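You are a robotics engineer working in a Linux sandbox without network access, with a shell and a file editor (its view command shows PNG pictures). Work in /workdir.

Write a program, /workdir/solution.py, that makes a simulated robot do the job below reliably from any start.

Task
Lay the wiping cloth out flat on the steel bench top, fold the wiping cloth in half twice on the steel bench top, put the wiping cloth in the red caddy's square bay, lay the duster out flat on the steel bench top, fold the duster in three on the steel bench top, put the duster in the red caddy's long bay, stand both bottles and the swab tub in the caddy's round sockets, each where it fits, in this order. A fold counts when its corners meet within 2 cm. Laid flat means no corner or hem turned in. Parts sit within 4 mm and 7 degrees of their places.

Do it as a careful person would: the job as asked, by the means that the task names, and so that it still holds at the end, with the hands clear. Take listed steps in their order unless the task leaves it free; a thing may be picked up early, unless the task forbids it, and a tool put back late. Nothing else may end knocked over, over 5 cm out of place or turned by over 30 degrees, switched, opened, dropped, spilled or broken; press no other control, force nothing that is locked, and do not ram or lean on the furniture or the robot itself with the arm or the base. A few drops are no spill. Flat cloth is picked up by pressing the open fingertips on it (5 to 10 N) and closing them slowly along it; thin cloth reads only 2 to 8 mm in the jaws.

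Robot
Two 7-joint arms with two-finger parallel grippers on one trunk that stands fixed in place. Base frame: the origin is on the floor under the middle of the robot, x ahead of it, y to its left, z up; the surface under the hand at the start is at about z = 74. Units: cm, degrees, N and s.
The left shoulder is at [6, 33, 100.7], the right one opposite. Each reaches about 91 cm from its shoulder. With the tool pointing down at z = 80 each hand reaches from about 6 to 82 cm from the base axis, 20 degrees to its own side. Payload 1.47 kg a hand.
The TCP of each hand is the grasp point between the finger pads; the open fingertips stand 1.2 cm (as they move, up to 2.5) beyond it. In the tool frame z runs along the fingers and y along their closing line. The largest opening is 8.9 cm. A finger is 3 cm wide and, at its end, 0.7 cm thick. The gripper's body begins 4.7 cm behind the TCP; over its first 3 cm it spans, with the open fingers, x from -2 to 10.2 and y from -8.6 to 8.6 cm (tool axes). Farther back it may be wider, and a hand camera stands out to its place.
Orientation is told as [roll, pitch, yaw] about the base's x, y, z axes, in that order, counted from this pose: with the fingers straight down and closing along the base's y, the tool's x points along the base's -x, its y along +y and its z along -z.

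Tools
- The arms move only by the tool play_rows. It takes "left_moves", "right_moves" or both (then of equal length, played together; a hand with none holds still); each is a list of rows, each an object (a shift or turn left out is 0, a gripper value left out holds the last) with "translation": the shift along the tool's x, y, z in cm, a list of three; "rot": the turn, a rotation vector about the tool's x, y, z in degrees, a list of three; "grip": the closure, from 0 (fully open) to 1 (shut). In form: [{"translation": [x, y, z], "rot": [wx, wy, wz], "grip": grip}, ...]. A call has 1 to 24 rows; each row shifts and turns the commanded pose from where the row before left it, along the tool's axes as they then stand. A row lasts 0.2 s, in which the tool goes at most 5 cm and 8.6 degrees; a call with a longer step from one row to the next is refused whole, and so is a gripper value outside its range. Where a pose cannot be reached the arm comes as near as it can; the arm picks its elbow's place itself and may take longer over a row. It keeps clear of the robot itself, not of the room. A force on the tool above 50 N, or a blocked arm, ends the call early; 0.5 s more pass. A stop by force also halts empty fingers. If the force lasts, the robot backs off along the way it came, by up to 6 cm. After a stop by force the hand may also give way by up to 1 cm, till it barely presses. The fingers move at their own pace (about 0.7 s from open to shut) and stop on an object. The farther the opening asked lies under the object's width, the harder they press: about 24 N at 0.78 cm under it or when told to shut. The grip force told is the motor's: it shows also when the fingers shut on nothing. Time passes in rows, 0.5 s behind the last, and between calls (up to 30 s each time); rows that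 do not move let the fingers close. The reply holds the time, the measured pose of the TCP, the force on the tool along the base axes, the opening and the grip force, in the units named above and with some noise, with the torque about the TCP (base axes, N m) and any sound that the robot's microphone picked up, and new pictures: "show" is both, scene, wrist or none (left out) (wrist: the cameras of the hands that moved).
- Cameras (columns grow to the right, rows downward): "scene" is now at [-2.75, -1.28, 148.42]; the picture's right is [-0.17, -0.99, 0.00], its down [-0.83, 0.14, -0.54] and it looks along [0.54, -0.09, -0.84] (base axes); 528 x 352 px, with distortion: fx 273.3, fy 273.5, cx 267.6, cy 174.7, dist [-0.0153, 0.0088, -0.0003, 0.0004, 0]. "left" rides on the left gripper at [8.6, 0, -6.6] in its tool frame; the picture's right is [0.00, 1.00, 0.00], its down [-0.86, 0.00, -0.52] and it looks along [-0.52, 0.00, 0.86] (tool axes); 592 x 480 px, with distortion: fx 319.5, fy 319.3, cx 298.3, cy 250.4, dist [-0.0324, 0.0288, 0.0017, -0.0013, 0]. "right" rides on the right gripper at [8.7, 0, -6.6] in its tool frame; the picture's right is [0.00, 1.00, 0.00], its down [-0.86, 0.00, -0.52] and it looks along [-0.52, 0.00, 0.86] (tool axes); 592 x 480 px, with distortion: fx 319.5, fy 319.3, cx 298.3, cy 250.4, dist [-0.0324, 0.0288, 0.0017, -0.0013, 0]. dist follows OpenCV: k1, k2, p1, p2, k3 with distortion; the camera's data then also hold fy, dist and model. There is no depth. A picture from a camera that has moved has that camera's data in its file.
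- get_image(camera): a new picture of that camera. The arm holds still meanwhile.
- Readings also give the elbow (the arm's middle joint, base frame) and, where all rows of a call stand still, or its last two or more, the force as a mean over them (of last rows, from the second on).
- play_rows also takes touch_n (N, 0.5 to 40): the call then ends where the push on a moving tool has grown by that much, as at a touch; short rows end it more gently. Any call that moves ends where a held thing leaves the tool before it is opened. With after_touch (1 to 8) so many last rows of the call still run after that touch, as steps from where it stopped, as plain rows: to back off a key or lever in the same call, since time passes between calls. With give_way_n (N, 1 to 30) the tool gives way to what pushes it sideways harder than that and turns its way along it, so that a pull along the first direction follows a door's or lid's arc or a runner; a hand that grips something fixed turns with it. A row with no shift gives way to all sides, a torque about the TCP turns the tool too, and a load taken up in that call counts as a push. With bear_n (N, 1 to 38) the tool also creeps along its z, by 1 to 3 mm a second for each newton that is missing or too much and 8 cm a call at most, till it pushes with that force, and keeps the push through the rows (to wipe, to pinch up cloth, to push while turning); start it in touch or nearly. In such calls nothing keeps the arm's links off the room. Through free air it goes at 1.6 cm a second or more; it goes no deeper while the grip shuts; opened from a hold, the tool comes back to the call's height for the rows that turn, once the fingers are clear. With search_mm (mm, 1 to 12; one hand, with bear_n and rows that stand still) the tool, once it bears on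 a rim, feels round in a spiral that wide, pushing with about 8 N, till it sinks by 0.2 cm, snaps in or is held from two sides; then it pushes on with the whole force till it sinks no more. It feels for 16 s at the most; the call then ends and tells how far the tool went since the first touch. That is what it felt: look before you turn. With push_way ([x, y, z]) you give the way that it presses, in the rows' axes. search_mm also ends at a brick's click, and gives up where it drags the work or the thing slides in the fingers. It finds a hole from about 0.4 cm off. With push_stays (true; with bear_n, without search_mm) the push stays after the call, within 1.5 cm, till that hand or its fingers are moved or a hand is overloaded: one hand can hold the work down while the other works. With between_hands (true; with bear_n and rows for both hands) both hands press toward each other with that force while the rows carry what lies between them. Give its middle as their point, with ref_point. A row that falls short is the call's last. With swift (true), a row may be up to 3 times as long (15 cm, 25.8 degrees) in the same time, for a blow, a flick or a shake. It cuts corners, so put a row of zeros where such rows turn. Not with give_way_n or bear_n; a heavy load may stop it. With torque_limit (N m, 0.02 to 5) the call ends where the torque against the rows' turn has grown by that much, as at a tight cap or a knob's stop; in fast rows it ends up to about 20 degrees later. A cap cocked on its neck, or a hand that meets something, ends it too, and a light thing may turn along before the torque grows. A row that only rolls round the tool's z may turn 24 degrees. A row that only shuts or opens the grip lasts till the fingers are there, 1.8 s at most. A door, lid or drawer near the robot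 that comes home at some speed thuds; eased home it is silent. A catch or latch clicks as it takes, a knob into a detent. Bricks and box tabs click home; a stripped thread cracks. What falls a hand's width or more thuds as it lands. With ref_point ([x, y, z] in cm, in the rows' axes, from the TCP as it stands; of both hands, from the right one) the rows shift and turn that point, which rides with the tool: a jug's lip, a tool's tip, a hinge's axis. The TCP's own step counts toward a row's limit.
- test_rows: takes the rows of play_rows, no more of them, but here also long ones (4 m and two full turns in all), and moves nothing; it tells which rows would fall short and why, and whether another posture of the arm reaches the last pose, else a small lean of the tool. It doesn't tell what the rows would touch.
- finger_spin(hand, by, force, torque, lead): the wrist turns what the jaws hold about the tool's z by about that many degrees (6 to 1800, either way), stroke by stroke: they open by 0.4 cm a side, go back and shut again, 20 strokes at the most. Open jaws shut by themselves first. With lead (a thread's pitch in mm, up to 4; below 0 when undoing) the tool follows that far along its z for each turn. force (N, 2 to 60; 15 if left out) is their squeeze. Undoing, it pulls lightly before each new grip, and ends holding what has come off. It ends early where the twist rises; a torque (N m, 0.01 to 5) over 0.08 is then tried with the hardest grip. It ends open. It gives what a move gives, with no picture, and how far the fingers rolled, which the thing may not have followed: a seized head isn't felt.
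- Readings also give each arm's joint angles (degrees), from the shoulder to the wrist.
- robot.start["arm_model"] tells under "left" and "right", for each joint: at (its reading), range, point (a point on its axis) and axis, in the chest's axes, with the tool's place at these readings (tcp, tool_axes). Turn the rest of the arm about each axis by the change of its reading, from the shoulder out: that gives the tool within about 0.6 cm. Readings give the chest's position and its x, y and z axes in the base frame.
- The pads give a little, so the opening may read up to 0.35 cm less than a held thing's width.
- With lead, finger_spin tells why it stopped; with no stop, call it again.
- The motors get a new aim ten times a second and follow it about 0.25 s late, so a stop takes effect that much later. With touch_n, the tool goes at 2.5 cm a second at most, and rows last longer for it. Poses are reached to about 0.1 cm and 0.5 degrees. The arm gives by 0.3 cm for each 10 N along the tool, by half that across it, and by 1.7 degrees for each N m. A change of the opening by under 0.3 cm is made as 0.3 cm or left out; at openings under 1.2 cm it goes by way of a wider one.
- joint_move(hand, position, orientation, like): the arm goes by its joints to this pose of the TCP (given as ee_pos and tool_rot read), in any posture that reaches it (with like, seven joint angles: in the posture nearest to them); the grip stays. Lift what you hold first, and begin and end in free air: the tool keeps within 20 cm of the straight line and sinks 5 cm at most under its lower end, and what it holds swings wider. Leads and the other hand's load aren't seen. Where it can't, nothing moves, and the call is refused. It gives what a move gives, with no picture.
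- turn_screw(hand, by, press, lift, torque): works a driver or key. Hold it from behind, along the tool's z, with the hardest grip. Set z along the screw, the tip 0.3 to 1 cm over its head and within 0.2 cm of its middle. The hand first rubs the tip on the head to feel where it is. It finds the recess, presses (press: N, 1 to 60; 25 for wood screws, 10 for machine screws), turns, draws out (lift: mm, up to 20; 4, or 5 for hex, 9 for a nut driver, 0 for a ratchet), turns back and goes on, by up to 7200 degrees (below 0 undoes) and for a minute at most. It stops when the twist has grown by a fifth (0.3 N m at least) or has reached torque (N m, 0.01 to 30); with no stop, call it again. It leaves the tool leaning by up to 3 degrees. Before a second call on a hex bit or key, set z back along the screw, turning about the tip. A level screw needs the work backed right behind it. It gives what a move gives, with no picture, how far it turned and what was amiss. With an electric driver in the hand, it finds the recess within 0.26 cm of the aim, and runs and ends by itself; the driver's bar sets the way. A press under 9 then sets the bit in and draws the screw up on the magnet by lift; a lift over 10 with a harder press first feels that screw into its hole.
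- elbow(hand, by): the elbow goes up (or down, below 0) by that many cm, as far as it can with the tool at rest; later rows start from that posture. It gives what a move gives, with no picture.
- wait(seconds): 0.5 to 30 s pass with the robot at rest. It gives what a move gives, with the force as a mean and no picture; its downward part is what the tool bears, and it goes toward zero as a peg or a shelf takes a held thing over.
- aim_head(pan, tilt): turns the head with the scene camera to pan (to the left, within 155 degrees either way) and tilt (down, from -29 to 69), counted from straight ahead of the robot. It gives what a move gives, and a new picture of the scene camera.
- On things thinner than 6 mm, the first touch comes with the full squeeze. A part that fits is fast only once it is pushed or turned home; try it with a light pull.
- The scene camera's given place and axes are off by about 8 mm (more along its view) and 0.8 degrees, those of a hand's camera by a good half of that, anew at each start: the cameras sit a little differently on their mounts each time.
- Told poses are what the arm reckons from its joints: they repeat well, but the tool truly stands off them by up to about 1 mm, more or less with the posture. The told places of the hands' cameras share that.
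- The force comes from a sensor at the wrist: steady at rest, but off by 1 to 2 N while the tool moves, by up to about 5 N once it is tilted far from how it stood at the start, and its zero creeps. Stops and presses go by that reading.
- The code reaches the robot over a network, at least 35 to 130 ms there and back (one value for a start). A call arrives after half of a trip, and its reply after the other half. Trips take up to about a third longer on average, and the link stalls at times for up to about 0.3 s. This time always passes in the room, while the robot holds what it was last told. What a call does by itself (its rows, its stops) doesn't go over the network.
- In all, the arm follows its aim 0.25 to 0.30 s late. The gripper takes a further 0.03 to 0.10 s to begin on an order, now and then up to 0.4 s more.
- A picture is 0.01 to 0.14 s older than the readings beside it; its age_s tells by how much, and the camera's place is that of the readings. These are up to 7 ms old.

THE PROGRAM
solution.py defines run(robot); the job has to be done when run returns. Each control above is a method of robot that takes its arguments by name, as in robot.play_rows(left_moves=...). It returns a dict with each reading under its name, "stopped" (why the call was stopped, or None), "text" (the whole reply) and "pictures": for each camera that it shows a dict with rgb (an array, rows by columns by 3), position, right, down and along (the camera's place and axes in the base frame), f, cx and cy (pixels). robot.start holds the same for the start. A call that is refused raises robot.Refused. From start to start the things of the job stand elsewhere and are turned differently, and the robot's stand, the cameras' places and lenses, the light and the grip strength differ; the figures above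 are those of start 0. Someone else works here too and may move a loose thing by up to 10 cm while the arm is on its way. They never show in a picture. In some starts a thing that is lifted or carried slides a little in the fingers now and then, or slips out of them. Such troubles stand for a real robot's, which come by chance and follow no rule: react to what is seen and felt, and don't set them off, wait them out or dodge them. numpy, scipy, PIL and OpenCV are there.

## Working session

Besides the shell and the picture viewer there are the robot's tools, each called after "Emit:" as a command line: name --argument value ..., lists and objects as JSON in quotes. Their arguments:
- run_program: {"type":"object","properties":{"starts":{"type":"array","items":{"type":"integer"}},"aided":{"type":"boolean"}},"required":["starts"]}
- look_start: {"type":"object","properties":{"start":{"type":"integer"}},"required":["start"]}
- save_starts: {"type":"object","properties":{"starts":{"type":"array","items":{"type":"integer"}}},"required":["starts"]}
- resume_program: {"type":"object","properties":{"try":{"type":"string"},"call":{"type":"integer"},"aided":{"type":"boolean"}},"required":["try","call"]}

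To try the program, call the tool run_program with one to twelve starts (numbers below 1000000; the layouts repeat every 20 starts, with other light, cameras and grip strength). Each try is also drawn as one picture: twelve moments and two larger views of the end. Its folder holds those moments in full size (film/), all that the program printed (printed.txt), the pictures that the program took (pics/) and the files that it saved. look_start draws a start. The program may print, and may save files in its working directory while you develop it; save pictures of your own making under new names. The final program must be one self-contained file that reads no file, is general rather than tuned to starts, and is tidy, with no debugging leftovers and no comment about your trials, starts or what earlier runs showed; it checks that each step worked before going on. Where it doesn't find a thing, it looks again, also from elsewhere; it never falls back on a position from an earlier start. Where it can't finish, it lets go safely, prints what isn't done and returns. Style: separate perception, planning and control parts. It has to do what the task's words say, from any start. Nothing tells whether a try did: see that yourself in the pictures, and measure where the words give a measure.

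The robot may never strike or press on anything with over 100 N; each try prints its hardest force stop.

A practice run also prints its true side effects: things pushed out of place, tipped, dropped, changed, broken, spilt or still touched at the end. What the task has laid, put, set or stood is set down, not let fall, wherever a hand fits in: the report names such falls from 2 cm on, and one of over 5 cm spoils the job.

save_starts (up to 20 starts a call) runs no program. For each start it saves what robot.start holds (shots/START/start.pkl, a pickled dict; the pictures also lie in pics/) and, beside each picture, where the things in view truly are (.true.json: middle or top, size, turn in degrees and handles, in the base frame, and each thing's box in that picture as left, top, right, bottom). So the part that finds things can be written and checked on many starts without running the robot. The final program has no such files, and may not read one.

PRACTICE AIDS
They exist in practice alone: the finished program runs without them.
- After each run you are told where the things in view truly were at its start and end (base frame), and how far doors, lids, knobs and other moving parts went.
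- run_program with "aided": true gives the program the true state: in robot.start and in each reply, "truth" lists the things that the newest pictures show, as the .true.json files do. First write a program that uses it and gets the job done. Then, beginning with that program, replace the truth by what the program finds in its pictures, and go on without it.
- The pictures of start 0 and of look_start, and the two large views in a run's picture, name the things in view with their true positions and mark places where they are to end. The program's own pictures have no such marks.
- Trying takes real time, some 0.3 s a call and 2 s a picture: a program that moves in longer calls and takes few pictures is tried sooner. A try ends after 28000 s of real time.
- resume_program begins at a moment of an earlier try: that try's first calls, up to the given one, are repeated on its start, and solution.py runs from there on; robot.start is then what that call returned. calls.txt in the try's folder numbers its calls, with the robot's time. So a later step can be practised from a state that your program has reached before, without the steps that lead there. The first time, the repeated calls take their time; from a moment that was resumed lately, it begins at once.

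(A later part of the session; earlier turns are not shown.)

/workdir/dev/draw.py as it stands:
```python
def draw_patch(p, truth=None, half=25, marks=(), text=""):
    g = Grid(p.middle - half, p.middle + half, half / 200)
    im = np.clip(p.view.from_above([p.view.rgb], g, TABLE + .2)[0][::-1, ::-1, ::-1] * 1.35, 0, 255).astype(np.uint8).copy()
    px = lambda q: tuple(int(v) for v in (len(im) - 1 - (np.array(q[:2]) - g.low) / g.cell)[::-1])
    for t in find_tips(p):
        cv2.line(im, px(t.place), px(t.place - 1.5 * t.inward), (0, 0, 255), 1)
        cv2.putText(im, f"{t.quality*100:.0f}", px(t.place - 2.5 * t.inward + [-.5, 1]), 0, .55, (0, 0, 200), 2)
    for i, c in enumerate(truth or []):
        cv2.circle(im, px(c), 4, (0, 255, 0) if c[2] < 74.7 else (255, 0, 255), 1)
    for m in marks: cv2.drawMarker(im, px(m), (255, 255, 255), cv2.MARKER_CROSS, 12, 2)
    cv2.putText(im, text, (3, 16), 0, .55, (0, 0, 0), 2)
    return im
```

```bash
cd /workdir && cat src/a_head.py src/f_plan.py src/h_arms.py
```

```text
"""Flatten, fold and stow two cloths, then stand two bottles and a tub in the caddy.

Perception turns pictures into outlines and places, planning picks grips and paths,
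control moves the arms, and the job strings them together. Units: cm, degrees, N, s.
"""
import contextlib
import functools
import itertools
import math
import re
from dataclasses import dataclass, field, replace

import cv2
import numpy as np
from scipy.ndimage import map_coordinates
from scipy.optimize import least_squares, minimize
from scipy.spatial.transform import Rotation

HANDS = ("left", "right")
TABLE = 74.0
RIM = TABLE + 3.0
CADDY_FLOOR = TABLE + 0.4
CADDY_FOOT = TABLE + 0.75


class Trouble(Exception):
    """A step did not work."""


class Setback(Trouble):
    """A step went wrong in a way that doing it again makes good; the hands are empty."""


class OutOfTime(Exception):
    """The job has to be given up."""


def unit(v):
    return np.asarray(v, float) / max(np.linalg.norm(v), 1e-9)


def apart(a, b):
    return float(np.linalg.norm(np.asarray(a, float) - b))


def at(xy, z):
    return np.array([xy[0], xy[1], z], float)


def heading(v):
    return math.degrees(math.atan2(v[1], v[0]))


def toward(angle):
    return np.array([math.cos(math.radians(angle)), math.sin(math.radians(angle))])


def across(v):
    return np.array([-v[1], v[0]], float)


def wrap(angle, about=0.0, period=360.0):
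    return (angle - about + period / 2) % period - period / 2 + about



# ================================================================ planning

SHOULDERS = {"left": np.array([6.0, 33.0, 100.7]), "right": np.array([6.0, -33.0, 100.7])}
UPPER_ARM, FOREARM, WRIST_BEHIND, WRIST_ASIDE = 29.8, 35.1, 24.7, 7.6
NEAREST = 22.5
FINGERTIP = 2.45
WIDEST = 8.9
TRAVEL_HEIGHT = TABLE + 16.0


@dataclass
class Pose:
    """A hand: the point between its shut fingertips, its turn about the vertical, the way its fingers
    swing out of the vertical (a level vector in degrees), and its opening (None keeps it)."""
    tip: np.ndarray
    yaw: float
    lean: np.ndarray = field(default_factory=lambda: np.zeros(2))
    gap: float = None

    @property
    def axes(self):
        tilt = Rotation.from_rotvec([self.lean[1], -self.lean[0], 0], degrees=True)
        return (tilt * Rotation.from_euler("z", self.yaw, degrees=True)).as_matrix() @ np.diag([-1.0, 1.0, -1.0])

    @property
    def tcp(self):
        return self.tip - FINGERTIP * self.axes[:, 2]

    @property
    def xy(self):
        return self.tip[:2]

    def but(self, **changes):
        return replace(self, **changes)

    def moved(self, shift=(0.0, 0.0), up=0.0):
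        return self.but(tip=self.tip + at(shift, up))

    def raised_to(self, z):
        return self.but(tip=at(self.tip, z))

    def blend(self, other, share):
        return Pose(self.tip + share * (other.tip - self.tip), self.yaw + share * (other.yaw - self.yaw),
                    self.lean + share * (other.lean - self.lean), other.gap)


def fingers_short(gap):
    """How far the fingertips draw back as the hand opens."""
    return FINGERTIP - float(np.interp(gap, [0, 2.2, 4.0, 6.2, 8.9], [2.44, 2.53, 2.44, 2.08, 1.25]))


def wrist_of(hand, pose):
    along = pose.axes[:, 2]
    behind = pose.tcp - WRIST_BEHIND * along
    back = SHOULDERS[hand] - behind
    return behind + WRIST_ASIDE * unit(back - (back @ along) * along)


def too_near(hand, pose):
    return apart((pose.tcp - WRIST_BEHIND * pose.axes[:, 2])[:2], SHOULDERS[hand][:2]) < NEAREST


def in_reach(hand, pose):
    return apart(wrist_of(hand, pose), SHOULDERS[hand]) < UPPER_ARM + FOREARM - 1.5 and not too_near(hand, pose)


def within_reach(hand, pose):
    """The pose, leaning from or toward the shoulder as much as it takes to reach it."""
    way = unit(pose.xy - SHOULDERS[hand][:2]) * (-1 if too_near(hand, pose) else 1)
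    for lean in range(0, 50, 2):
        leaning = pose.but(lean=pose.lean + lean * way)
        if in_reach(hand, leaning):
            break
    return leaning


def middle_yaw(hand, place):
    """The yaw in the middle of the wrist's range."""
    return 180 + heading(np.asarray(place)[:2] - SHOULDERS[hand][:2])


def wrist_strain(hand, pose):
    return abs(pose.yaw - middle_yaw(hand, pose.tip))


def upright_posture(hand, pose):
    """Rough joint angles for a pose, with the elbow above the line from the shoulder to the hand."""
    side = 1 if hand == "left" else -1
    to_wrist = wrist_of(hand, pose) - SHOULDERS[hand]
    span = min(apart(to_wrist, 0), UPPER_ARM + FOREARM)
    rise = math.degrees(math.asin(to_wrist[2] / apart(to_wrist, 0)))
    at_shoulder = math.degrees(math.acos((UPPER_ARM ** 2 + span ** 2 - FOREARM ** 2) / (2 * UPPER_ARM * span)))
    at_elbow = math.degrees(math.acos((UPPER_ARM ** 2 + FOREARM ** 2 - span ** 2) / (2 * UPPER_ARM * FOREARM)))
    pitch, bend = 80 - rise - at_shoulder, 198 - at_elbow
    lean = pose.lean @ unit(to_wrist[:2])
    return [-side * heading(to_wrist), pitch, 0.0, bend, 0.0, 180 - pitch - bend - lean,
            side * (pose.yaw - middle_yaw(hand, pose.tip))]


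def closing_yaw(hand, place, direction):
    """The easiest yaw at which the fingers close along a direction."""
    return wrap(heading(direction) - 90, middle_yaw(hand, place), 180)


def bulk(hand, pose):
    """Spheres (x, y, z, radius) that hold a hand, its camera and its forearm."""
    half = (WIDEST if pose.gap is None else pose.gap) / 2
    own = np.array([[0, half, 1, 1.6], [0, -half, 1, 1.6], [0, half, -2, 1.8], [0, -half, -2, 1.8],
                    [0, half + 1.6, -6, 2.4], [0, -half - 1.6, -6, 2.4], [8.6, 0, -7.8, 3.2], [6, 0, -11, 3.0],
                    [0, 0, -12, 5.4], [0, 0, -16, 5.4], [0, 0, -20, 5.4], [0, 0, -25, 5.4]], float)
    own[:, :3] = pose.tcp + own[:, :3] @ pose.axes.T
    wrist = wrist_of(hand, pose)
    span = min(apart(wrist, SHOULDERS[hand]), UPPER_ARM + FOREARM)
    back = unit(SHOULDERS[hand] - wrist)
    along = (FOREARM ** 2 + span ** 2 - UPPER_ARM ** 2) / (2 * span)
    elbow = wrist + along * back + math.sqrt(max(FOREARM ** 2 - along ** 2, 0)) * unit([0, 0, 1] - back[2] * back)
    return np.vstack([own, [[*(wrist + share * (elbow - wrist)), 6.0] for share in (0, 0.2, 0.4, 0.6, 0.8)]])


def room_between(first, second):
    """The smallest gap between two sets of spheres."""
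    return float((np.linalg.norm(first[:, None, :3] - second[:, :3], axis=2) - first[:, 3:] - second[:, 3]).min())


def hands_room(poses):
    return room_between(*(bulk(hand, poses[hand]) for hand in HANDS))


def view_pose(hand, place, yaw, height):
    """A pose from which the hand's camera, `height` above the bench, has a place in the middle of its free view."""
    pose = Pose(at(place, TABLE + height - 9.0), yaw, gap=WIDEST)
    return within_reach(hand, pose.moved(-toward(yaw) * (0.33 * height - 8.6)))


def aside(hand, pose):
    """A place on the hand's own side where it can turn freely."""
    return Pose(np.array([38.0, 38.0 if hand == "left" else -20.0, max(pose.tip[2], TRAVEL_HEIGHT + 5)]), pose.yaw)


def side_by_side(middle, line, span, yaws):
    """Both hands on a line that runs from the right one to the left one; close hands lean apart."""
    lean = float(np.interp(span, [10, 20], [14, 0]))
    return {hand: Pose(middle + at(way * line * span / 2, 0), yaws[hand], -way * lean * line)
            for hand, way in zip(HANDS, (1, -1))}


# ================================================================ control

TIME_ALLOWED = 3000.0
SMALL_TURN = 30.0


class Arms:
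    """Moves the two hands and takes pictures."""

    def __init__(self, robot):
        self.robot = robot
        self.readings = dict(robot.start)
        self.mounts = {}
        self.lane = (-41.0, 48.0)
        self.deadline = self.readings["time"] + TIME_ALLOWED

    def call(self, tool, **arguments):
        if self.readings["time"] > self.deadline:
            raise OutOfTime("the job takes too long")
        try:
            reply = getattr(self.robot, tool)(**arguments)
        except self.robot.Refused as refusal:
            raise Trouble(f"{tool} was refused: {refusal}") from refusal
        self.readings.update(reply)
        return reply

    def look(self, camera):
        picture = self.call("get_image", camera=camera)["pictures"][camera]
        return View(picture, camera, self.mounts.get(camera, np.zeros(6)))

    def opening(self, hand):
        return self.readings[hand + "_grip_width"]

    def force(self, hand):
        return np.array(self.readings[hand + "_wrist_force"], float)

    def pose(self, hand):
        tcp = np.array(self.readings[hand + "_ee_pos"], float)
        turn = Rotation.from_euler("xyz", self.readings[hand + "_tool_rot"], degrees=True)
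        along = turn.apply([0, 0, -1])
        lean = unit(along[:2]) * math.degrees(math.acos(min(1.0, -along[2])))
        level = Rotation.from_rotvec([-lean[1], lean[0], 0], degrees=True) * turn
        roll = self.readings[hand + "_joint angles"][6] * (1 if hand == "left" else -1)
        return Pose(tcp + FINGERTIP * along, wrap(heading(level.apply([1, 0, 0])), middle_yaw(hand, tcp) + roll), lean)

    def poses(self, hands=HANDS):
        return {hand: self.pose(hand) for hand in hands}

    def play(self, rows, **options):
        return self.call("play_rows", **{hand + "_moves": moves for hand, moves in rows.items()}, **options)

    def rows(self, hand, path):
        rows, last = [], self.pose(hand)
        for pose in path:
            rows.append({"translation": (last.axes.T @ (pose.tcp - last.tcp)).tolist(),
                         "rot": Rotation.from_matrix(last.axes.T @ pose.axes).as_rotvec(degrees=True).tolist()})
            if pose.gap is not None:
                rows[-1]["grip"] = closure(pose.gap)
            last = pose
        return rows

    def follow(self, waypoints, step=4.2, turn=7.5, **options):
        """Move through waypoints (hand -> Pose) on straight lines. Returns why it was stopped, or None."""
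        last, path = self.poses(waypoints[0]), []
        for goal in waypoints:
            goal = {hand: within_reach(hand, pose) for hand, pose in goal.items()}
            count = max(math.ceil(max(apart(goal[hand].tcp, last[hand].tcp) / step, 1,
                                      math.hypot(goal[hand].yaw - last[hand].yaw,
                                                 apart(goal[hand].lean, last[hand].lean)) / turn)) for hand in goal)
            path += [{hand: last[hand].blend(goal[hand], (k + 1) / count) for hand in goal} for k in range(count)]
            last = goal
        for first in range(0, len(path), 24):
            part = path[first:first + 24]
            stopped = self.play({hand: self.rows(hand, [row[hand] for row in part]) for hand in last},
                                **options)["stopped"]
            if stopped:
                return stopped
            if any(apart(self.pose(hand).tip, pose.tip) > 1.5 for hand, pose in part[-1].items()):
                return "a hand fell short"
        return None

    def move(self, *waypoints, **options):
        stopped = self.follow(waypoints, **options)
        if stopped:
            raise Trouble(stopped)

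    def elbow_out(self, hand):
        """How far the elbow stands sideways off the line from the shoulder to the hand."""
        shoulder = SHOULDERS[hand][:2]
        return abs(across(unit(self.pose(hand).xy - shoulder)) @ (self.readings[hand + "_elbow"][:2] - shoulder))

    def spin(self, yaws):
        """Turn hands on the spot by their joints, which also sets their elbows upright."""
        for hand, yaw in yaws.items():
            pose = self.pose(hand)
            if abs(yaw - pose.yaw) > SMALL_TURN or self.elbow_out(hand) > 9:
                pose = pose.but(yaw=yaw)
                turn = Rotation.from_matrix(pose.axes @ np.diag([-1.0, 1.0, -1.0])).as_euler("xyz", degrees=True)
                self.call("joint_move", hand=hand, position=pose.tcp.tolist(), orientation=turn.tolist(),
                          like=upright_posture(hand, pose))

    def travel(self, goals):
        """Take hands up, over and down to their goals, keeping them off each other."""
        goals = {hand: within_reach(hand, pose) for hand, pose in goals.items()}
        if any(self.pose(hand).tip[2] < TRAVEL_HEIGHT - 1 for hand in goals):
            self.move({hand: pose.raised_to(max(pose.tip[2], TRAVEL_HEIGHT)) for hand, pose in self.poses(goals).items()})
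        over = {hand: pose.raised_to(max(pose.tip[2], TRAVEL_HEIGHT)) for hand, pose in goals.items()}
        yaws = {hand: pose.yaw for hand, pose in goals.items()}
        turned = {hand: self.pose(hand).but(yaw=yaw) for hand, yaw in yaws.items()}
        unturned = {hand: pose.but(yaw=self.pose(hand).yaw) for hand, pose in over.items()}
        if not self._may_spin(turned) or not self._free([turned, over]):
            there = self._free([unturned, over]) and all(wrist_strain(*item) < 165 for item in unturned.items())
            self.move(unturned if there else {hand: aside(hand, pose) for hand, pose in self.poses().items()})
        self.spin(yaws)
        self.move(over, goals)

    def _may_spin(self, turned):
        now = self.poses()
        spinning = [hand for hand, pose in turned.items() if abs(pose.yaw - now[hand].yaw) > SMALL_TURN]
        return not spinning or (apart(now["left"].xy, now["right"].xy) > 25 and all(
            self.lane[0] < now[hand].xy[1] < self.lane[1] and wrist_strain(hand, turned[hand]) < 165 for hand in spinning))

    def _free(self, waypoints):
        last = self.poses()
        for goal in waypoints:
            goal = {**last, **goal}
            for share in np.linspace(0.1, 1, 10):
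                if hands_room({hand: last[hand].blend(goal[hand], share) for hand in HANDS}) < 0.5:
                    return False
            last = goal
        return True

    def open(self, hands, gap):
        self.play({hand: [{"grip": closure(gap)}] * 2 for hand in hands})

    def rise(self, hands, by=8.0):
        self.follow([{hand: pose.moved(up=by) for hand, pose in self.poses(hands).items()}], step=2.5)

    def _onto_cloth(self, poses, top):
        self.follow([{hand: pose.raised_to(top + 0.4 - fingers_short(pose.gap or 0) + 0.025 * apart(pose.lean, 0))
                      for hand, pose in poses.items()}], step=3)

    def _bear(self, force, *phases):
        """Press on cloth. In each phase the fingers go through some openings while the hands shift evenly.

        The robot stops when cloth leaves the opening fingers; the remaining rows are then played on."""
        rows = {hand: [{}] * 3 for hand in phases[0]}
        for phase in phases:
            for hand, (gaps, shift) in phase.items():
                step = (self.pose(hand).axes.T @ at(np.divide(shift, len(gaps)), 0)).tolist()
                rows[hand] += [{"grip": closure(gap), "translation": step} for gap in gaps]
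        for _ in range(3):
            stopped = self.play({hand: moves + [{}] * 2 for hand, moves in rows.items()}, bear_n=force)["stopped"]
            row = re.search(r"row (\d+).*left the tool", stopped or "")
            if not row:
                break
            rows = {hand: moves[int(row[1]) - 1:] for hand, moves in rows.items()}

    def pinch(self, grips, force, top=TABLE + 0.2, shifts=None, slack=0.0):
        """Press the open fingertips on cloth and shut them along it. Tells whether every hand holds some."""
        self._onto_cloth(grips, top)
        self._bear(force, {hand: (np.linspace(pose.gap, 0, 7)[1:], (shifts or {}).get(hand, (0, 0)))
                           for hand, pose in grips.items()})
        for _ in range(3):
            before = {hand: self.opening(hand) for hand in grips}
            if max(before.values()) < 0.35:
                break
            self.play({hand: [{"grip": 1.0}] * 3 for hand in grips}, bear_n=3.0)
            if all(before[hand] - self.opening(hand) < 0.05 for hand in grips):
                break
        poses = self.poses(grips)
        middle = np.mean([pose.xy for pose in poses.values()], axis=0)
        self.follow([{hand: pose.moved(slack * unit(middle - pose.xy), up=1.5) for hand, pose in poses.items()}], step=0.8)
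        return self.hold_cloth(grips)

    def lift_hem(self, grips, out, nip, top=TABLE + 0.2):
        """Pin cloth with the inner fingertips and turn its edge up between the fingers. Tells whether every hand holds it."""
        self._onto_cloth(grips, top)
        self.play({hand: [{}] * 6 for hand in grips}, bear_n=nip.force)
        self.play({hand: self.rows(hand, hem_turning(self.pose(hand), out, nip)) + [{}] * 2 for hand in grips})
        self.rise(grips, 1.5)
        return self.hold_cloth(grips)

    def squeeze(self, hand):
        """Shut a hand on cloth that stands up between its fingers. Returns the opening."""
        self.play({hand: [{"grip": closure(gap)} for gap in np.linspace(self.opening(hand), 0, 6)[1:]] + [{}] * 3})
        return self.opening(hand)

    def hold_cloth(self, hands):
        return all(self.opening(hand) > 0.04 for hand in hands)

    def smooth(self, poses, strokes, force=7.0):
        """Hold cloth down with one finger of each hand and stroke it outward with the other by opening the hands.

        The hands first draw the cloth between them straight."""
        def phase(begin, end, count):
            return {hand: (np.linspace(begin[hand], end[hand], count + 1)[1:], stroke.way * (end[hand] - begin[hand]) / 2)
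                    for hand, stroke in strokes.items()}

        self._onto_cloth({hand: pose.but(lean=pose.lean + 1.2 * strokes[hand].way) for hand, pose in poses.items()},
                         TABLE + 0.1)
        middle = np.mean([pose.xy for pose in poses.values()], axis=0)
        shut, wide = {hand: pose.gap for hand, pose in poses.items()}, {hand: strokes[hand].gap for hand in poses}
        draw = {hand: ([shut[hand]] * 3, 0.6 * unit(pose.xy - middle)) for hand, pose in poses.items()}
        on_tip = {hand: apart(stroke.start, stroke.corner) + shut[hand] / 2 - CRIMP_MARGIN if stroke.crimps else stroke.gap
                  for hand, stroke in strokes.items()}
        self._bear(force, draw, phase(shut, on_tip, 8))
        if any(stroke.crimps for stroke in strokes.values()):
            arched = {hand: on_tip[hand] - 3.6 * stroke.crimps for hand, stroke in strokes.items()}
            self._bear(force, phase(on_tip, arched, 6), phase(arched, arched, 2), phase(arched, wide, 8))
        self.rise(poses, 6.0)

    def unpinch(self, hands, gap, force=5.0, top=TABLE):
        """Let go by opening the fingers while they press on the cloth, which draws out the pinched ridge."""
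        self._onto_cloth(self.poses(hands), top)
        self._bear(force, dict.fromkeys(hands, (np.linspace(0, gap, 7)[1:], (0, 0))))
        self.rise(hands)

    def unpinch_tips(self, outward):
        """Let go of pinched tips. The inner fingers draw the cloth back from them, so that they can't tip over
        and tuck under, and then take out the slack."""
        self._onto_cloth(self.poses(outward), max(max(self.pose(hand).tip[2] for hand in outward) - 1.5, TABLE + 0.1))
        self._bear(5.0, *({hand: (gaps, shift * way) for hand, way in outward.items()}
                          for gaps, shift in ((np.linspace(0, 4.0, 7)[1:], -2.0), ([4.0] * 3, -2.0), ([4.0] * 6, 6.3))))
        self.rise(outward)

    def sweep_free(self, hands, shift):
        """Let go of a pinched ridge and brush it over."""
        self.open(hands, 3.0)
        self.follow([{hand: pose.moved(shift, up=-0.2) for hand, pose in self.poses(hands).items()}], step=1.0)
        self.rise(hands)

    def let_go(self, hands, gap):
        """Let go by opening the fingers where they are."""
        self.open(hands, gap)
        self.rise(hands)

    def feel_down(self, hand, z, force=3.0):
        """Lower a hand until it touches something, to z at the lowest. Returns the height of its tip."""
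        self.follow([{hand: self.pose(hand).raised_to(z)}], step=0.3, touch_n=force)
        return self.pose(hand).tip[2]

    def slide(self, hand, grip, shift, force=4.0, top=TABLE + 0.5):
        """Press on a cloth and push it along."""
        self._onto_cloth({hand: grip}, top)
        self._bear(force, {hand: ([grip.gap] * min(19, math.ceil(apart(shift, 0) / 1.5) + 1), shift)})
        self.rise([hand])

    def empty_hands(self):
        """Lower whatever the hands hold until it rests, and let go of it."""
        holding = [hand for hand in HANDS if self.hold_cloth([hand]) and self.readings[hand + "_finger_force"] > 8]
        if len(holding) == 2:
            self.follow([{hand: pose.raised_to(TABLE + 4) for hand, pose in self.poses().items()}], step=0.5, touch_n=4.0)
        for hand in holding:
            self.feel_down(hand, TABLE + 1.0, 4.0)
            self.open([hand], min(self.opening(hand) + 3.0, WIDEST))
        self.follow([{hand: pose.raised_to(max(pose.tip[2], TRAVEL_HEIGHT)) for hand, pose in self.poses().items()}], step=2.5)

    def tauten(self, longest):
        """Draw the hands apart until the cloth between them is straight, or else to `longest`. Returns their distance."""
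        line = unit(self.pose("left").xy - self.pose("right").xy)

        def span():
            return apart(self.pose("left").xy, self.pose("right").xy)

        def tension():
            return float((self.force("right") - self.force("left"))[:2] @ line) / 2

        def widen(by, **options):
            self.follow([{hand: self.pose(hand).moved(line * way * by / 2) for hand, way in zip(HANDS, (1, -1))}],
                        **options)

        slack = tension()
        for _ in range(6):
            if span() > longest - 0.3 or not self.hold_cloth(HANDS):
                break
            widen(min(9.0, longest - span()), step=0.2, touch_n=2.2)
            if tension() - slack > 0.6:
                widen(-0.2)
                break
        return span()


def closure(gap):
    return float(np.clip(1 - gap / WIDEST, 0, 1))
```

```bash
cd /workdir && cat src/i_place.py src/l_job.py src/d_cloth.py; cat dev/n12.py dev/build.sh dev/hooks.py; ls dev
```

```text
# ================================================================ the job

class Workplace:
    """Knows the bench, the caddy, where the containers stand and the free part of the bench top."""

    def __init__(self, arms):
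        self.arms = arms
        self.bench = self.caddy = self.centre = None
        self.containers = {}

    def survey(self):
        """Find the bench and the caddy, and set the hands' cameras right by views of the caddy from several sides."""
        arms = self.arms
        out_of_sight = {"left": np.array([32.0, 45.0, 106.0]), "right": np.array([35.0, -40.0, 106.0])}
        arms.move({hand: Pose(tip, middle_yaw(hand, tip) + np.clip(arms.pose(hand).yaw - middle_yaw(hand, tip), -150, 150))
                   for hand, tip in out_of_sight.items()})
        scene, rough, bench = self.overview()
        arms.lane = (bench.right + 5, bench.left - 3)
        views = []
        for shift, yaw, height, lean in (((0, 4), 70, 36, 0), ((8, 0), 180, 28, 0), ((12, 0), 180, 34, 25),
                                         ((0, 4), 180, 36, 0), ((0, 2), 290, 36, 0)):
            arms.travel({"right": Pose(at(rough.middle + shift, TABLE + height), yaw, np.array([lean, 0.0]), WIDEST)})
            views.append(arms.look("right"))
        arms.travel({"right": Pose(at([32, rough.middle[1] - 5], TABLE + 34), 180)})
        for yaw in (180, 270):
            arms.travel({"left": Pose(at(rough.middle + [2, 30], TABLE + 34), yaw, np.array([0.0, -20.0]), WIDEST)})
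            views.append(arms.look("left"))
        self.caddy, mounts = fit_caddy(views, rough, HANDS)
        arms.mounts.update({**mounts, **fit_mount(scene, self.caddy)})
        dx, dy = self.caddy.middle - rough.middle
        self.bench = Bench(bench.near + dx, bench.far + dx, bench.right + dy, bench.left + dy)
        self.centre = work_centre(self.bench, self.caddy)
        for container in CONTAINERS:
            seen = list(filter(None, (find_standing(view, container, self.bench) for view in views)))
            agreed = [one.foot for one, other in itertools.permutations(seen, 2) if one.agrees(other)]
            if agreed:
                self.containers[container] = np.median(agreed, axis=0)

    def overview(self):
        """A view from the head, and the caddy and the bench roughly as it shows them."""
        for aim in (None, (-12, 57), (-25, 52), (0, 50), (-12, 64)):
            if aim:
                self.arms.call("aim_head", pan=aim[0], tilt=aim[1])
            scene = self.arms.look("scene")
            rough = rough_caddy(scene)
            if rough is not None:
                with contextlib.suppress(Trouble):
                    return scene, rough, find_bench(scene, rough)
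        raise Trouble("the caddy and the bench are not in view")

    def rest(self, hand):
        """Where a hand waits."""
        y = max(self.centre[1] + 30, 38) if hand == "left" else min(self.centre[1] - 32, -25)
        return Pose(at([36, y], TABLE + 24), 180 if hand == "right" else 270, gap=WIDEST)

    def search(self, container):
        """Look from one place after another until two views agree on how a container stands or lies."""
        sightings = []
        for shift, lean in (((14, 8), 28), ((14, -8), 28), ((14, 22), 28), ((24, 8), 40), ((24, -8), 40), ((2, 0), 10),
                            ((4, 16), 10), ((4, 32), 10), ((20, 30), 35), ((4, -14), 10)):
            pose = Pose(at(self.caddy.middle + shift, TABLE + 30), 180, np.array([lean, 0.0]), WIDEST)
            self.arms.travel({"left": self.rest("left"), "right": pose})
            view = self.arms.look("right")
            new = list(filter(None, (find(view, container, self.bench) for find in (find_standing, find_lying))))
            for sighting in new:
                if any(map(sighting.agrees, sightings)):
                    return sighting
            sightings += new
        raise Trouble(f"the {container.name} is not found")

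    def free_spots(self):
        """Places near the middle of the bench top with nothing about them."""
        scene = self.arms.look("scene")
        spots = [self.centre + [dx, dy] for dy in (-10, -2, 6) for dx in (4, -4, 12)]
        return [spot for spot in spots if not shows_cloth(scene, spot, 9) and self.caddy.gap(spot)[0] > 10
                and all(apart(spot, other) > 13 for other in self.containers.values())]

    def caddy_has_moved(self):
        return caddy_has_moved(self.arms.look("scene"), self.caddy)

    def look_at_caddy(self):
        """Find the caddy anew, as it may have been moved."""
        for height, yaw in ((42, 180), (48, 150), (48, 210)):
            self.arms.travel({"left": self.rest("left"), "right": view_pose("right", self.caddy.middle, yaw, height)})
            view = self.arms.look("right")
            for guess in (self.caddy, rough_caddy(view)):
                if guess is not None:
                    with contextlib.suppress(Trouble):
                        self.caddy = fit_caddy([view], replace(guess, half=self.caddy.half))[0]
                        return
        raise Trouble("the caddy is not in view")

    def socket(self, container):
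        """The middle of the floor of a container's socket: by its rim from close by, or else by the caddy's outline."""
        for _ in range(2):
            near = self.caddy.place(container.socket)
            self.arms.travel({"left": self.rest("left"), "right": Pose(at(near - [4, 0], TRAVEL_HEIGHT), 180, gap=WIDEST)})
            view = self.arms.look("right")
            seen = find_socket(view, container, near, 0.8)
            if seen is not None and apart(seen, near) < 0.6 and not caddy_has_moved(view, self.caddy):
                return at(seen, CADDY_FLOOR)
            self.look_at_caddy()
        return at(self.caddy.place(container.socket), CADDY_FLOOR)


def attempt(arms, action, times=3):
    """Do a step; after a trouble, empty the hands and go at it again."""
    for left in reversed(range(times)):
        try:
            return action()
        except Trouble:
            if not left:
                raise
            arms.empty_hands()


def run(robot):
    arms = Arms(robot)
    place = Workplace(arms)
    containers = ContainerWork(arms, place)
    wiping_cloth, duster = WipingClothWork(arms, place, WIPING_CLOTH), DusterWork(arms, place, DUSTER)
    steps = [("find the bench and the caddy", place.survey),
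             ("stand the bottles and the tub out of the way", containers.clear_the_way),
             ("slide the duster out of the way", duster.move_aside),
             ("flatten, fold and stow the wiping cloth", wiping_cloth.put_away),
             ("flatten, fold and stow the duster", duster.put_away)]
    steps += [(f"stand the {container.name} in its socket", functools.partial(containers.seat, container))
              for container in CONTAINERS]
    try:
        while steps:
            attempt(arms, steps[0][1])
            del steps[0]
    except (Trouble, OutOfTime) as trouble:
        print(f"Stopped: {trouble}. Not done: {'; '.join(name for name, _ in steps)}.")
    arms.deadline = math.inf
    with contextlib.suppress(Trouble):
        arms.empty_hands()
        if place.centre is not None:
            arms.travel({hand: place.rest(hand) for hand in HANDS})

@dataclass
class Tip:
    """A point that stands out of a cloth's outline. `quality` tells how much it looks like a bare corner."""
    place: np.ndarray
    inward: np.ndarray
    index: int
    quality: float


@dataclass
class Patch:
    """A cloth as seen from above. The outline runs anticlockwise in even steps."""
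    outline: np.ndarray
    area: float
    middle: np.ndarray
    whole: bool
    grid: Grid
    inside: np.ndarray
    creases: np.ndarray
    view: View

    def roughness(self, places):
        """The share of these places that shows a hem, fold or wrinkle."""
        return float(np.mean(self.grid.read(self.creases, places) > 0.09))

    def inner_places(self, depth):
        """Places on the cloth at least so far from its outline, or as far as there are any."""
        return self.grid.places(np.argwhere(self.inside > min(depth, 0.8 * self.inside.max()))[:, ::-1])

    def box(self):
        """Middle, direction of the longer side, length and width of the tightest rectangle."""
        middle, size, turn = cv2.minAreaRect(self.outline.astype(np.float32))
        return np.array(middle), toward(turn if size[0] > size[1] else turn + 90), max(size), min(size)


OUTLINE_STEP = 0.15


def find_patch(view, colour, area, height=0.2):
    """The largest patch of a colour over an area (a Bench), or None."""
    grid = Grid(np.array([area.near, area.right]) - 4, np.array([area.far, area.left]) + 4, OUTLINE_STEP)
    mask, clear, shade = view.from_above([view.coloured(colour), view.clear, np.log(view.bright + 10)],
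                                         grid, TABLE + height)
    mask = (cv2.GaussianBlur(mask, (0, 0), 0.8) > 0.5).astype(np.uint8)
    contours = cv2.findContours(cv2.morphologyEx(mask, cv2.MORPH_CLOSE, disc(2)),
                                cv2.RETR_EXTERNAL, cv2.CHAIN_APPROX_NONE)[0]
    contour = max(contours, key=cv2.contourArea, default=None)
    if contour is None or cv2.contourArea(contour) * grid.cell ** 2 < 45:
        return None
    inside = cv2.drawContours(np.zeros_like(mask), [contour], 0, 1, -1)
    depth = cv2.distanceTransform(inside, cv2.DIST_L2, 3)
    outline = even_outline(grid.places(contour[:, 0]))
    shade = cv2.GaussianBlur(shade, (0, 0), 1.3)
    creases = np.hypot(*np.gradient(shade)) / grid.cell * 0.5 * (depth > 4)
    return Patch(outline=outline, area=float(cv2.contourArea(outline.astype(np.float32))),
                 middle=grid.places(np.argwhere(inside).mean(0)[::-1]),
                 whole=bool(clear[cv2.dilate(inside, disc(2)) > 0].min() > 0.5),
                 grid=grid, inside=depth * grid.cell, creases=creases, view=view)


def even_outline(points):
    """A closed line through the middles of a patch's outer cells, moved out onto its border and evenly spaced."""
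    if cv2.contourArea(points.astype(np.float32), oriented=True) < 0:
        points = points[::-1]
    points = (np.roll(points, 1, 0) + 2 * points + np.roll(points, -1, 0)) / 4
    along = np.roll(points, -2, 0) - np.roll(points, 2, 0)
    points = points + 0.45 * OUTLINE_STEP * along[:, ::-1] * [1, -1] / np.maximum(np.hypot(*along.T), 1e-6)[:, None]
    return resampled(points)


def resampled(points, count=None):
    """Evenly spaced points on a closed line: so many, or else OUTLINE_STEP apart."""
    closed = np.vstack([points, points[:1]])
    length = np.concatenate([[0], np.cumsum(np.hypot(*np.diff(closed, axis=0).T))])
    stops = np.linspace(0, length[-1], count or round(length[-1] / OUTLINE_STEP), endpoint=False)
    return np.column_stack([np.interp(stops, length, closed[:, i]) for i in (0, 1)])


def fit_line(points):
    """A point on the best line, its direction from the first point to the last, and the points' scatter."""
    middle = points.mean(0)
    _, spread, axes = np.linalg.svd(points - middle, full_matrices=False)
    return middle, axes[0] * np.sign(axes[0] @ (points[-1] - points[0]) + 1e-9), spread[1] / math.sqrt(len(points))


def crossing(first, second):
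    (p, u), (q, v) = first[:2], second[:2]
    slant = across(u) @ v
    return p + u * (across(q - p) @ v) / slant if abs(slant) > 0.05 else (p + q) / 2


def find_tips(patch):
    """The points that stand out of the outline, best first."""
    line, count = patch.outline, len(patch.outline)
    reach = round(2.2 / OUTLINE_STEP)
    before, after = np.roll(line, reach, 0) - line, np.roll(line, -reach, 0) - line
    opening = np.degrees(np.arctan2(after[:, 0] * before[:, 1] - after[:, 1] * before[:, 0],
                                    (after * before).sum(1))) % 360
    tips = []
    for i in np.argsort(opening):
        if opening[i] > 150:
            break
        if opening[i] > opening[np.arange(i - reach, i + reach + 1) % count].min():
            continue
        arms = [fit_line(line[(i + way * np.arange(4, 27)) % count]) for way in (1, -1)]
        inward = unit(after[i] / apart(after[i], 0) + before[i] / apart(before[i], 0))
        angle = math.degrees(math.acos(np.clip(arms[0][1] @ arms[1][1], -1, 1)))
        blunt = apart(crossing(*arms), line[i])
        fan = np.array([line[i] + r * toward(heading(inward) + a) for r in np.arange(1.2, 5.5, 0.3)
                        for a in np.linspace(-0.35, 0.35, 9) * min(angle, 100)])
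        corner_like = math.exp(-((angle - 88) / 28) ** 2 - (blunt / 0.9) ** 2 - ((arms[0][2] + arms[1][2]) / 0.22) ** 2)
        quality = corner_like * (1 - 0.6 * min(1.0, 2.5 * patch.roughness(fan))) + 0.002 * (150 - opening[i])
        tips.append(Tip(line[i], inward, int(i), quality))
    return sorted(tips, key=lambda tip: -tip.quality)


@dataclass
class Quad:
    """Four straight sides fitted to an outline; the corners run anticlockwise."""
    corners: np.ndarray
    dents: np.ndarray
    waviness: float

    @property
    def sides(self):
        return np.hypot(*(np.roll(self.corners, -1, 0) - self.corners).T)

    @property
    def middle(self):
        return self.corners.mean(0)

    @property
    def skew(self):
        return abs(apart(self.corners[0], self.corners[2]) - apart(self.corners[1], self.corners[3]))


def fit_quad(patch):
    """The patch as a quadrangle, or None. `dents` tells how far the cloth falls short of each corner."""
    middle, along, length, width = patch.box()
    if patch.area < 0.75 * length * width:
        return None
    corners = middle + (np.array([[1, 1], [-1, 1], [-1, -1], [1, -1]]) * [length / 2, width / 2]) @ [along, across(along)]
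    for band in (3.0, 1.2):
        lines, waviness = [], 0.0
        for a, b in zip(corners, np.roll(corners, -1, 0)):
            share = (patch.outline - a) @ (b - a) / apart(a, b) ** 2
            near = np.abs((patch.outline - a) @ across(unit(b - a))) < band
            points = patch.outline[near & (share > 0.17) & (share < 0.83)]
            if len(points) < 0.4 * apart(a, b) / OUTLINE_STEP:
                return None
            lines.append(fit_line(points))
            waviness = max(waviness, np.abs((points - lines[-1][0]) @ across(lines[-1][1])).max())
        corners = np.array([crossing(lines[k - 1], lines[k]) for k in range(4)])
    dents = np.array([max(0.0, ((patch.outline - corner) @ unit(corners.mean(0) - corner)).min()) for corner in corners])
    return Quad(corners, dents, float(waviness))


def hem_lengths(patch, quad):
    """The distances from tip to tip. A corner that is tucked under shortens one of them, however sharp it looks."""
    tips = np.array([patch.outline[np.argmax(patch.outline @ (corner - quad.middle))] for corner in quad.corners])
    return np.hypot(*(np.roll(tips, -1, 0) - tips).T)


def quad_tips(patch, quad):
    """The tips of a cloth that lies almost open."""
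    tips = []
    for k, (corner, dent) in enumerate(zip(quad.corners, quad.dents)):
        arms = [unit(quad.corners[(k + way) % 4] - corner) for way in (1, -1)]
        inward = unit(arms[0] + arms[1])
        place = corner + max(dent - 0.2, 0) * inward
        fan = [place + r * toward(heading(inward) + a) for r in np.arange(1.2, 5.5, 0.3) for a in range(-30, 31, 10)]
        quality = math.exp(-dent / 2.5 - 4 * abs(arms[0] @ arms[1])) * (1 - 0.6 * min(1.0, 2.5 * patch.roughness(fan)))
        tips.append(Tip(place, inward, int(np.hypot(*(patch.outline - place).T).argmin()), quality))
    return tips


def lies_as_seen(patch, view, colour, spot):
    """Whether a close view of a spot agrees with the patch."""
    along = np.roll(patch.outline, -6, 0) - np.roll(patch.outline, 6, 0)
    inward = along[:, ::-1] * [-1, 1] / np.maximum(np.hypot(*along.T), 1e-6)[:, None]
    near = np.hypot(*(patch.outline - spot).T) < 12
    mask, agreed = view.coloured(colour), []
    for depth in (1.3, -2.0):
        places = (patch.outline + depth * inward)[near]
        places = places[(patch.grid.read(patch.inside, places) > 0.8) == (depth > 0)]
        points = np.column_stack([places, np.full(len(places), TABLE + 0.3)])
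        agreed += list(((view.read(mask, points) > 0) == (depth > 0))[view.read(view.clear, points)])
    return len(agreed) < 20 or np.mean(agreed) > 0.8
REAL_LIMIT[0] = 600
def snap(arms, cam, name):
    cv2.imwrite(f"dbg/{name}.png", arms.look(cam).rgb[..., ::-1].astype(np.uint8))
def _lifted(s, r, grips, *a, **k):
    log("pinched", "hem", [s.opening(h) for h in grips]); snap(s, "right", f"g{_N[0]}")
_after(Arms, "lift_hem", _lifted)
def _carried(s, r, wp, **k):
    if k.get("turn") == 4: snap(s.arms, "scene", f"h{_N[0]}"); judge("hang", "duster")
_after(ClothWork, "carry", _carried)
def main(robot):
    arms, place = resumed(robot, "038")
    w = DusterWork(arms, place, DUSTER); w.whereabouts = place.centre
    patch = w.see()
    w.stow(w.fold(patch, fit_quad(patch)))
#!/bin/bash
cd /workdir; cat src/*.py dev/draw.py dev/hooks.py dev/$1.py > solution.py; python3 -m py_compile solution.py


# ---- dev hooks
import time as _time, pickle as _pickle, os as _os, traceback as _tb
np.set_printoptions(precision=1, suppress=True, linewidth=200)
_LOG = open("log.txt", "w"); _T0 = _time.time(); _N = [0]; _A = [None]; _os.makedirs("dbg", exist_ok=True)
def log(*a):
    s = _A[0].readings if _A[0] else {}
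    print(f"[{_N[0]}] t={s.get('time', 0):.0f} r={_time.time() - _T0:.0f}", *a, file=_LOG, flush=True)
def truth(name):
    for t in _A[0].readings.get("truth") or []:
        if t["name"] == name: return t
REAL_LIMIT = [3000]; VERBOSE = [0]
_call = Arms.call
def _logged(self, tool, **k):
    if _time.time() - _T0 > REAL_LIMIT[0] + (150 if self.deadline == math.inf else 0): log("WATCHDOG"); raise OutOfTime("watchdog")
    _before = self.readings["time"]
    _A[0] = self; rep = _call(self, tool, **k); _N[0] += 1
    for cam, pic in rep.get("pictures", {}).items(): self.last_picture = pic
    extra = [l for l in rep["text"].split("\n") if not l.startswith(("left_", "right_", "time", "chest", "head")) and "joints allow" not in l]
    extra = [l for l in extra if not l.startswith(("hardest press", "stops so far"))]
    if tool == "joint_move" and (VERBOSE[0] or np.abs(np.array(k["like"]) - rep[k["hand"] + "_joint angles"]).max() > 30): log("joint_move", k["hand"], np.array(k["like"]), np.array(rep[k["hand"] + "_joint angles"]), f"{rep['time'] - _before:.1f}s out {self.elbow_out(k['hand']):.1f}")
    if "touch_n" in k and "as much as was asked;" in str(rep.get("stopped")): return rep
    if extra and tool not in ("get_image", "wait") and "bear_n" not in k: log("   !", " | ".join(extra)[:260])
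    elif rep.get("stopped"): log("   ! stopped", rep["stopped"])
    return rep
Arms.call = _logged
def _after(cls, name, report):
    f = getattr(cls, name)
    def g(self, *a, **k):
        r = f(self, *a, **k); report(self, r, *a, **k); return r
    setattr(cls, name, g)
def _before(cls, name, report=None):
    f = getattr(cls, name)
    def g(self, *a, **k):
        log(">", name, *(report(self, *a, **k) if report else ())); return f(self, *a, **k)
    setattr(cls, name, g)
def _tinit(self, *a): Exception.__init__(self, *a); log("RAISE", type(self).__name__, *a)
Trouble.__init__ = _tinit
def state(tag, hands=HANDS):
    a = _A[0]
    log(tag, *[f"| {h[0]} tip {a.pose(h).tip} yaw {a.pose(h).yaw:.0f} F {a.force(h)} w {a.opening(h)}" for h in hands])
_after(Arms, "follow", lambda s, r, wp, *a, **k: r and "touch_n" not in k and state("   follow: " + str(r)[:60] + " goal " + str({h: (p.tip, round(p.yaw)) for h, p in wp[-1].items()}), list(wp[0])))
_after(Arms, "pinch", lambda s, r, grips, *a, **k: log("pinched", a[:1], [s.opening(h) for h in grips]))
_after(Arms, "tauten", lambda s, r, *a: log(f"taut {r:.1f}", s.opening("left"), s.opening("right")))
_after(Arms, "feel_down", lambda s, r, hand, z, *a: log(f"felt {r - z:.2f} over the lowest", s.opening(hand)))
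def corner_errors(t, q):
    C = np.array(t["own_corners"]); return np.array([np.hypot(*(q.corners - c[:2]).T).min() for c in C]), C[:, 2] - 74
_LAST = {}
def _seen(self, p, *a, **k):
    t = truth(self.cloth.name) or {}; q = fit_quad(p)
    log("SEE", self.cloth.colour, f"area {p.area / self.cloth.side ** 2:.2f}", "open", t.get("lies_open"), "top", t.get("top_z"),
        f"sides {q.sides} dents {q.dents} wav {q.waviness:.1f} skew {q.skew:.1f}" if q else "", f"short {corner_errors(t, q)[0]} z {corner_errors(t, q)[1]} unev {unevenness(p, self.cloth):.2f} {p.view.camera[0]}" if q and t and t.get("lies_open", 0) > .6 else "")
    _pickle.dump(dict(pic=self.arms.last_picture, cam=p.view.camera, mount=self.arms.mounts.get(p.view.camera), truth=t, colour=self.cloth.colour, bench=vars(self.place.bench)), open(f"dbg/{_N[0]:04d}.pkl", "wb"))
    _LAST.update(p=p, t=t, n=_N[0]); show()
_after(ClothWork, "see", _seen); _after(ClothWork, "see_from_right", _seen)
def show(marks=()):
    p, t = _LAST["p"], _LAST["t"]
    cv2.imwrite(f"dbg/{_LAST['n']:04d}.png", draw_patch(p, t.get("own_corners"), marks=marks, text=f"{_os.getcwd().split('start')[-1]}:{_LAST['n']} {t.get('lies_open')}"))
def _approached(self, r, grips, patch):
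    show([g.xy for g in grips.values()])
    if not r: log("MOVED")
_after(ClothWork, "approach", _approached)
_after(Workplace, "survey", lambda s, r: _pickle.dump(dict(mounts=s.arms.mounts, bench=vars(s.bench), caddy=vars(s.caddy), containers={c.name: xy for c, xy in s.containers.items()}), open("dbg/survey.sv", "wb")))
_after(Workplace, "caddy_has_moved", lambda s, r: r and log("CADDY MOVED", truth("caddy")))
_after(Workplace, "search", lambda s, r, c: log("searched", c.name[:3], r, truth(c.name)))
_after(ContainerWork, "is_seated", lambda s, r, c: log("SEATED" if r else "NOT SEATED", c.name[:3]))
_fold_error = fold_error
def fold_error(quad, length, width):
    r = _fold_error(quad, length, width); judge(f"{r:.2f}", "duster" if width < 10 else "wiping cloth"); return r
_after(ClothWork, "is_in_bay", lambda s, r, p: log("IN BAY" if r else "NOT IN BAY", s.place.caddy.beyond(s.cloth.bay, p.outline).max(0)))
_after(ClothWork, "lay_flat", lambda s, r: log("FLAT", s.cloth.colour, _LAST["t"] and (_LAST["t"].get("lies_open"), *corner_errors(_LAST["t"], r[1]))))
for _n in ("shake_loose", "put_down", "push", "fetch", "lay_in_bay", "nudge_into_bay"): _before(ClothWork, _n)
def _which(xy):
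    t = _LAST["t"]; return int(np.hypot(*(np.array(t["own_corners"])[:, :2] - xy).T).argmin()) if t else "?"
_before(Arms, "smooth", lambda s, poses, strokes: [f"{_which(k.corner)}{'C' if k.crimps else 'h' if k.gap == 8.6 else 'p'}" for k in strokes.values()])
_before(ClothWork, "spread", lambda s, plan: (plan.nip.inset, "flip" * bool(plan.flip)))
for _n in ("transfer", "put_back", "stand_up"): _before(ContainerWork, _n, lambda s, c, *a: (c.name[:3],))
_before(Arms, "empty_hands"); _before(Workplace, "look_at_caddy")
_fc = find_standing
def find_standing(view, container, bench, near=None):
    r = _fc(view, container, bench, near); t = truth(container.name)
    if _A[0] and _N[0] > 30 and np.allclose(_A[0].last_picture["position"], view.told_place):
        if r is None or t and apart(r.foot, t["centre"][:2]) > 0.4 or near is not None and apart(r.foot, near[:2]) > 0.7: log("  find", container.name[:3], r and r.foot, "expected", near, "true", t and (t["centre"], t["tilt"]))
        _pickle.dump(dict(pic=_A[0].last_picture, cam=view.camera, mount=_A[0].mounts.get(view.camera), truth=t, name=container.name, bench=vars(bench), near=near), open(f"dbg/c{_N[0]:04d}.pk", "wb"))
    return r
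def guarded(f, *a, **k):
    try: return f(*a, **k)
    except Trouble as e: pass
    except OutOfTime: raise
    except Exception: log(_tb.format_exc())
def start_number():
    import re; return int(re.search(r"start(\d+)", _os.getcwd()).group(1))
def resumed(robot, run):
    arms = Arms(robot); _A[0] = arms; place = Workplace(arms)
    d = _pickle.load(open(f"/workdir/runs/{run}_start{start_number()}/dbg/survey.sv", "rb"))
    arms.mounts.update(d["mounts"]); place.bench = b = Bench(**d["bench"]); place.caddy = Caddy(**d["caddy"])
    arms.lane = (b.right + 5, b.left - 3); place.centre = work_centre(b, place.caddy)
    return arms, place
whole_job = run
def run(robot):
    global _T0; _T0 = _time.time()
    try: guarded(main, robot)
    except OutOfTime: pass
    log("END")
def judge(tag, name):
    t = truth(name)
    if not t: return log("JUDGE", tag)
    C = np.array(t["own_corners"]); D = np.linalg.norm(C[:, None] - C[None], axis=2)
    if name == "duster":
        k = 0 if D[0, 1] > D[0, 3] else 1; C = np.roll(C, -k, 0); u = unit((C[1] - C[0] + C[2] - C[3])[:2]); v = across(u)
        log("JUDGE", tag, f"len {D[k, (k + 1) % 4]:.1f} {D[(k + 2) % 4, (k + 3) % 4]:.1f} across", np.abs([(C[3] - C[0])[:2] @ v, (C[2] - C[1])[:2] @ v]), "along", np.array([(C[3] - C[0])[:2] @ u, (C[2] - C[1])[:2] @ u]), "z", C[:, 2] - 74)
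    else: log("JUDGE", tag, "pairs", np.array([D[0, 1], D[2, 3], D[0, 3], D[1, 2], D[0, 2], D[1, 3]]), "z", C[:, 2] - 74)
b2.py
bench1.py
brief.py
build.sh
cal012.pkl
cal1.py
cal2.py
classes.py
cloth1.py
corners.py
curls.py
dents.pkl
dents.py
draw.py
e1.py
e10.py
e11.py
e12.py
e13.py
e14.py
e15.py
e16.py
e2.py
e3.py
e4.py
e5.py
e6.py
e7.py
e8.py
e9.py
flow.py
hem.py
hooks.py
hooks_029.py
hues.py
irons.py
kin.py
last.sh
layers.py
layouts.pkl
lib0.py
lib1.py
look1.py
m1.py
m2.py
m3.py
m4.py
m5.py
mock.py
mock4.py
mockh.py
mont.py
n1.py
n10.py
n11.py
n12.py
n2.py
n3.py
n4.py
n5.py
n6.py
n7.py
n8.py
n8_main.py
n9.py
off.py
pick.py
r1.py
sheet.py
spreads.py
src_029
src_031
src_032
src_034
src_036
src_037
src_038
t.py
t_lying.py
tent.py
tri.py
zoom.py
```

```bash
cd /workdir && bash dev/build.sh n12
```

```text
(no output)
```

Emit:
resume_program --try "038_start79" --call 139 --aided true

```text
start 79: the program ran to its end; ended at 403 s after 76 calls; force stops 0; side effects: none; picture: runs/039_start79/film.png
truly, at the start (base frame, cm): wiping cloth middle [38.4, 20.0, 75.6], its own corners [[35.6, 29.5, 74.2], [35.1, 18.6, 74.1], [43.2, 9.9, 74.1], [52.2, 22.2, 74.1]], 35% lying open; steel bench top top [61.0, -5.0, 74.0], turned -90.0 degrees; red caddy's square bay top [39.4, -33.0, 74.4], turned -90.0 degrees; duster middle [61.3, 25.9, 75.8], its own corners [[64.1, 34.9, 74.5], [62.0, 26.0, 74.1], [63.6, 14.2, 74.6], [62.3, 28.9, 79.3]], 25% lying open; red caddy's long bay top [45.5, -49.1, 74.4], turned -90.0 degrees; degreaser bottle middle [67.7, -55.6, 79.8], turned 13.0 degrees; swab tub middle [60.6, -12.4, 77.8], turned -145.0 degrees; primer bottle middle [65.9, -27.4, 79.0], turned -29.0 degrees; caddy middle [45.5, -39.5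, 75.5], turned -90.0 degrees
truly, at the end (base frame, cm): wiping cloth middle [59.6, 44.3, 74.7], its own corners [[51.7, 57.9, 74.1], [51.3, 37.3, 74.1], [55.6, 30.2, 74.6], [77.4, 48.5, 74.1]], 66% lying open; steel bench top top [61.0, -5.0, 74.0], turned -90.0 degrees; red caddy's square bay top [39.4, -33.0, 74.4], turned -90.0 degrees; duster middle [46.3, -48.4, 75.1], its own corners [[59.2, -45.8, 76.4], [33.7, -45.6, 76.6], [33.4, -52.5, 75.3], [58.3, -51.3, 76.1]], 32% lying open; red caddy's long bay top [45.5, -49.1, 74.4], turned -90.0 degrees; degreaser bottle middle [69.4, -52.3, 79.8], turned 16.0 degrees; swab tub middle [69.5, -36.3, 77.8], turned 161.0 degrees; primer bottle middle [65.9, -27.4, 79.0], turned -29.0 degrees; caddy middle [45.5, -39.5, 75.5], turned -90.0 degrees
```

```bash
cd /workdir && ls -t runs | head -3 && cat runs/$(ls -t runs | head -1)/log.txt | cut -c1-260
```

```text
039_start79
038_start76
038_start80
[3] t=265 r=4 SEE yellow area 0.97 open 0.99 top 75.1 sides [26.5 26.3 26.8 26.5] dents [0.3 0.5 0.1 0.1] wav 0.2 skew 1.1 short [0.3 0.6 0.9 0.3] z [0.1 0.4 0.7 0.1] unev 0.49 l
[11] t=280 r=20 pinched hem [0.2, 0.2]
[22] t=302 r=46 SEE yellow area 0.63 open 0.65 top 76.6 sides [27.1 17.6 26.2 17.1] dents [1.5 0.3 0.  0. ] wav 0.7 skew 1.3 short [0.4 0.6 8.5 8.4] z [0.1 0.3 0.4 2.2] unev 8.87 l
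[22] t=302 r=46 JUDGE 1.19 pairs [20.6 28.5 27.4  8.3 28.  28.4] z [0.1 0.1 0.6 0.1]
[30] t=320 r=66 pinched hem [0.15, 0.2]
[41] t=341 r=92 SEE yellow area 0.31 open 0.32 top 78.1 sides [25.2  8.3 28.5  9.2] dents [0.  0.  0.4 0.9] wav 1.0 skew 0.5 
[41] t=341 r=92 JUDGE 1.90 len 24.9 24.9 across [3.2 6.7] along [0.9 0.9] z [1.  2.7 0.5 2. ]
[42] t=341 r=93 > lay_in_bay
[48] t=352 r=108 pinched hem [0.2]
[55] t=360 r=117 SEE yellow area 0.30 open 0.32 top 78.0 sides [25.3  8.4 27.4  9. ] dents [0.1 0.  0.  0.7] wav 1.0 skew 1.4 
[55] t=360 r=117 JUDGE 1.24 len 25.6 24.8 across [3.2 6.5] along [0.8 0.1] z [0.8 1.6 0.4 1.9]
[55] t=360 r=117 NOT IN BAY [-8.7 57.9]
[56] t=360 r=118 > lay_in_bay
[62] t=371 r=133 pinched hem [0.35]
[67] t=384 r=160 JUDGE hang len 26.6 25.5 across [5.6 6.1] along [2.  3.7] z [ 4.9 31.4 30.6  5.3]
[76] t=403 r=190 SEE yellow area 0.31 open 0.32 top 78.1 sides [26.7  8.8 27.1  8.4] dents [0.4 0.  0.  0.5] wav 0.5 skew 0.9 
[76] t=403 r=190 JUDGE 0.63 len 25.5 24.9 across [5.5 6.9] along [1.  0.4] z [2.4 2.6 1.3 2.1]
[76] t=403 r=190 IN BAY [-1.  -0.7]
[76] t=403 r=190 END
```

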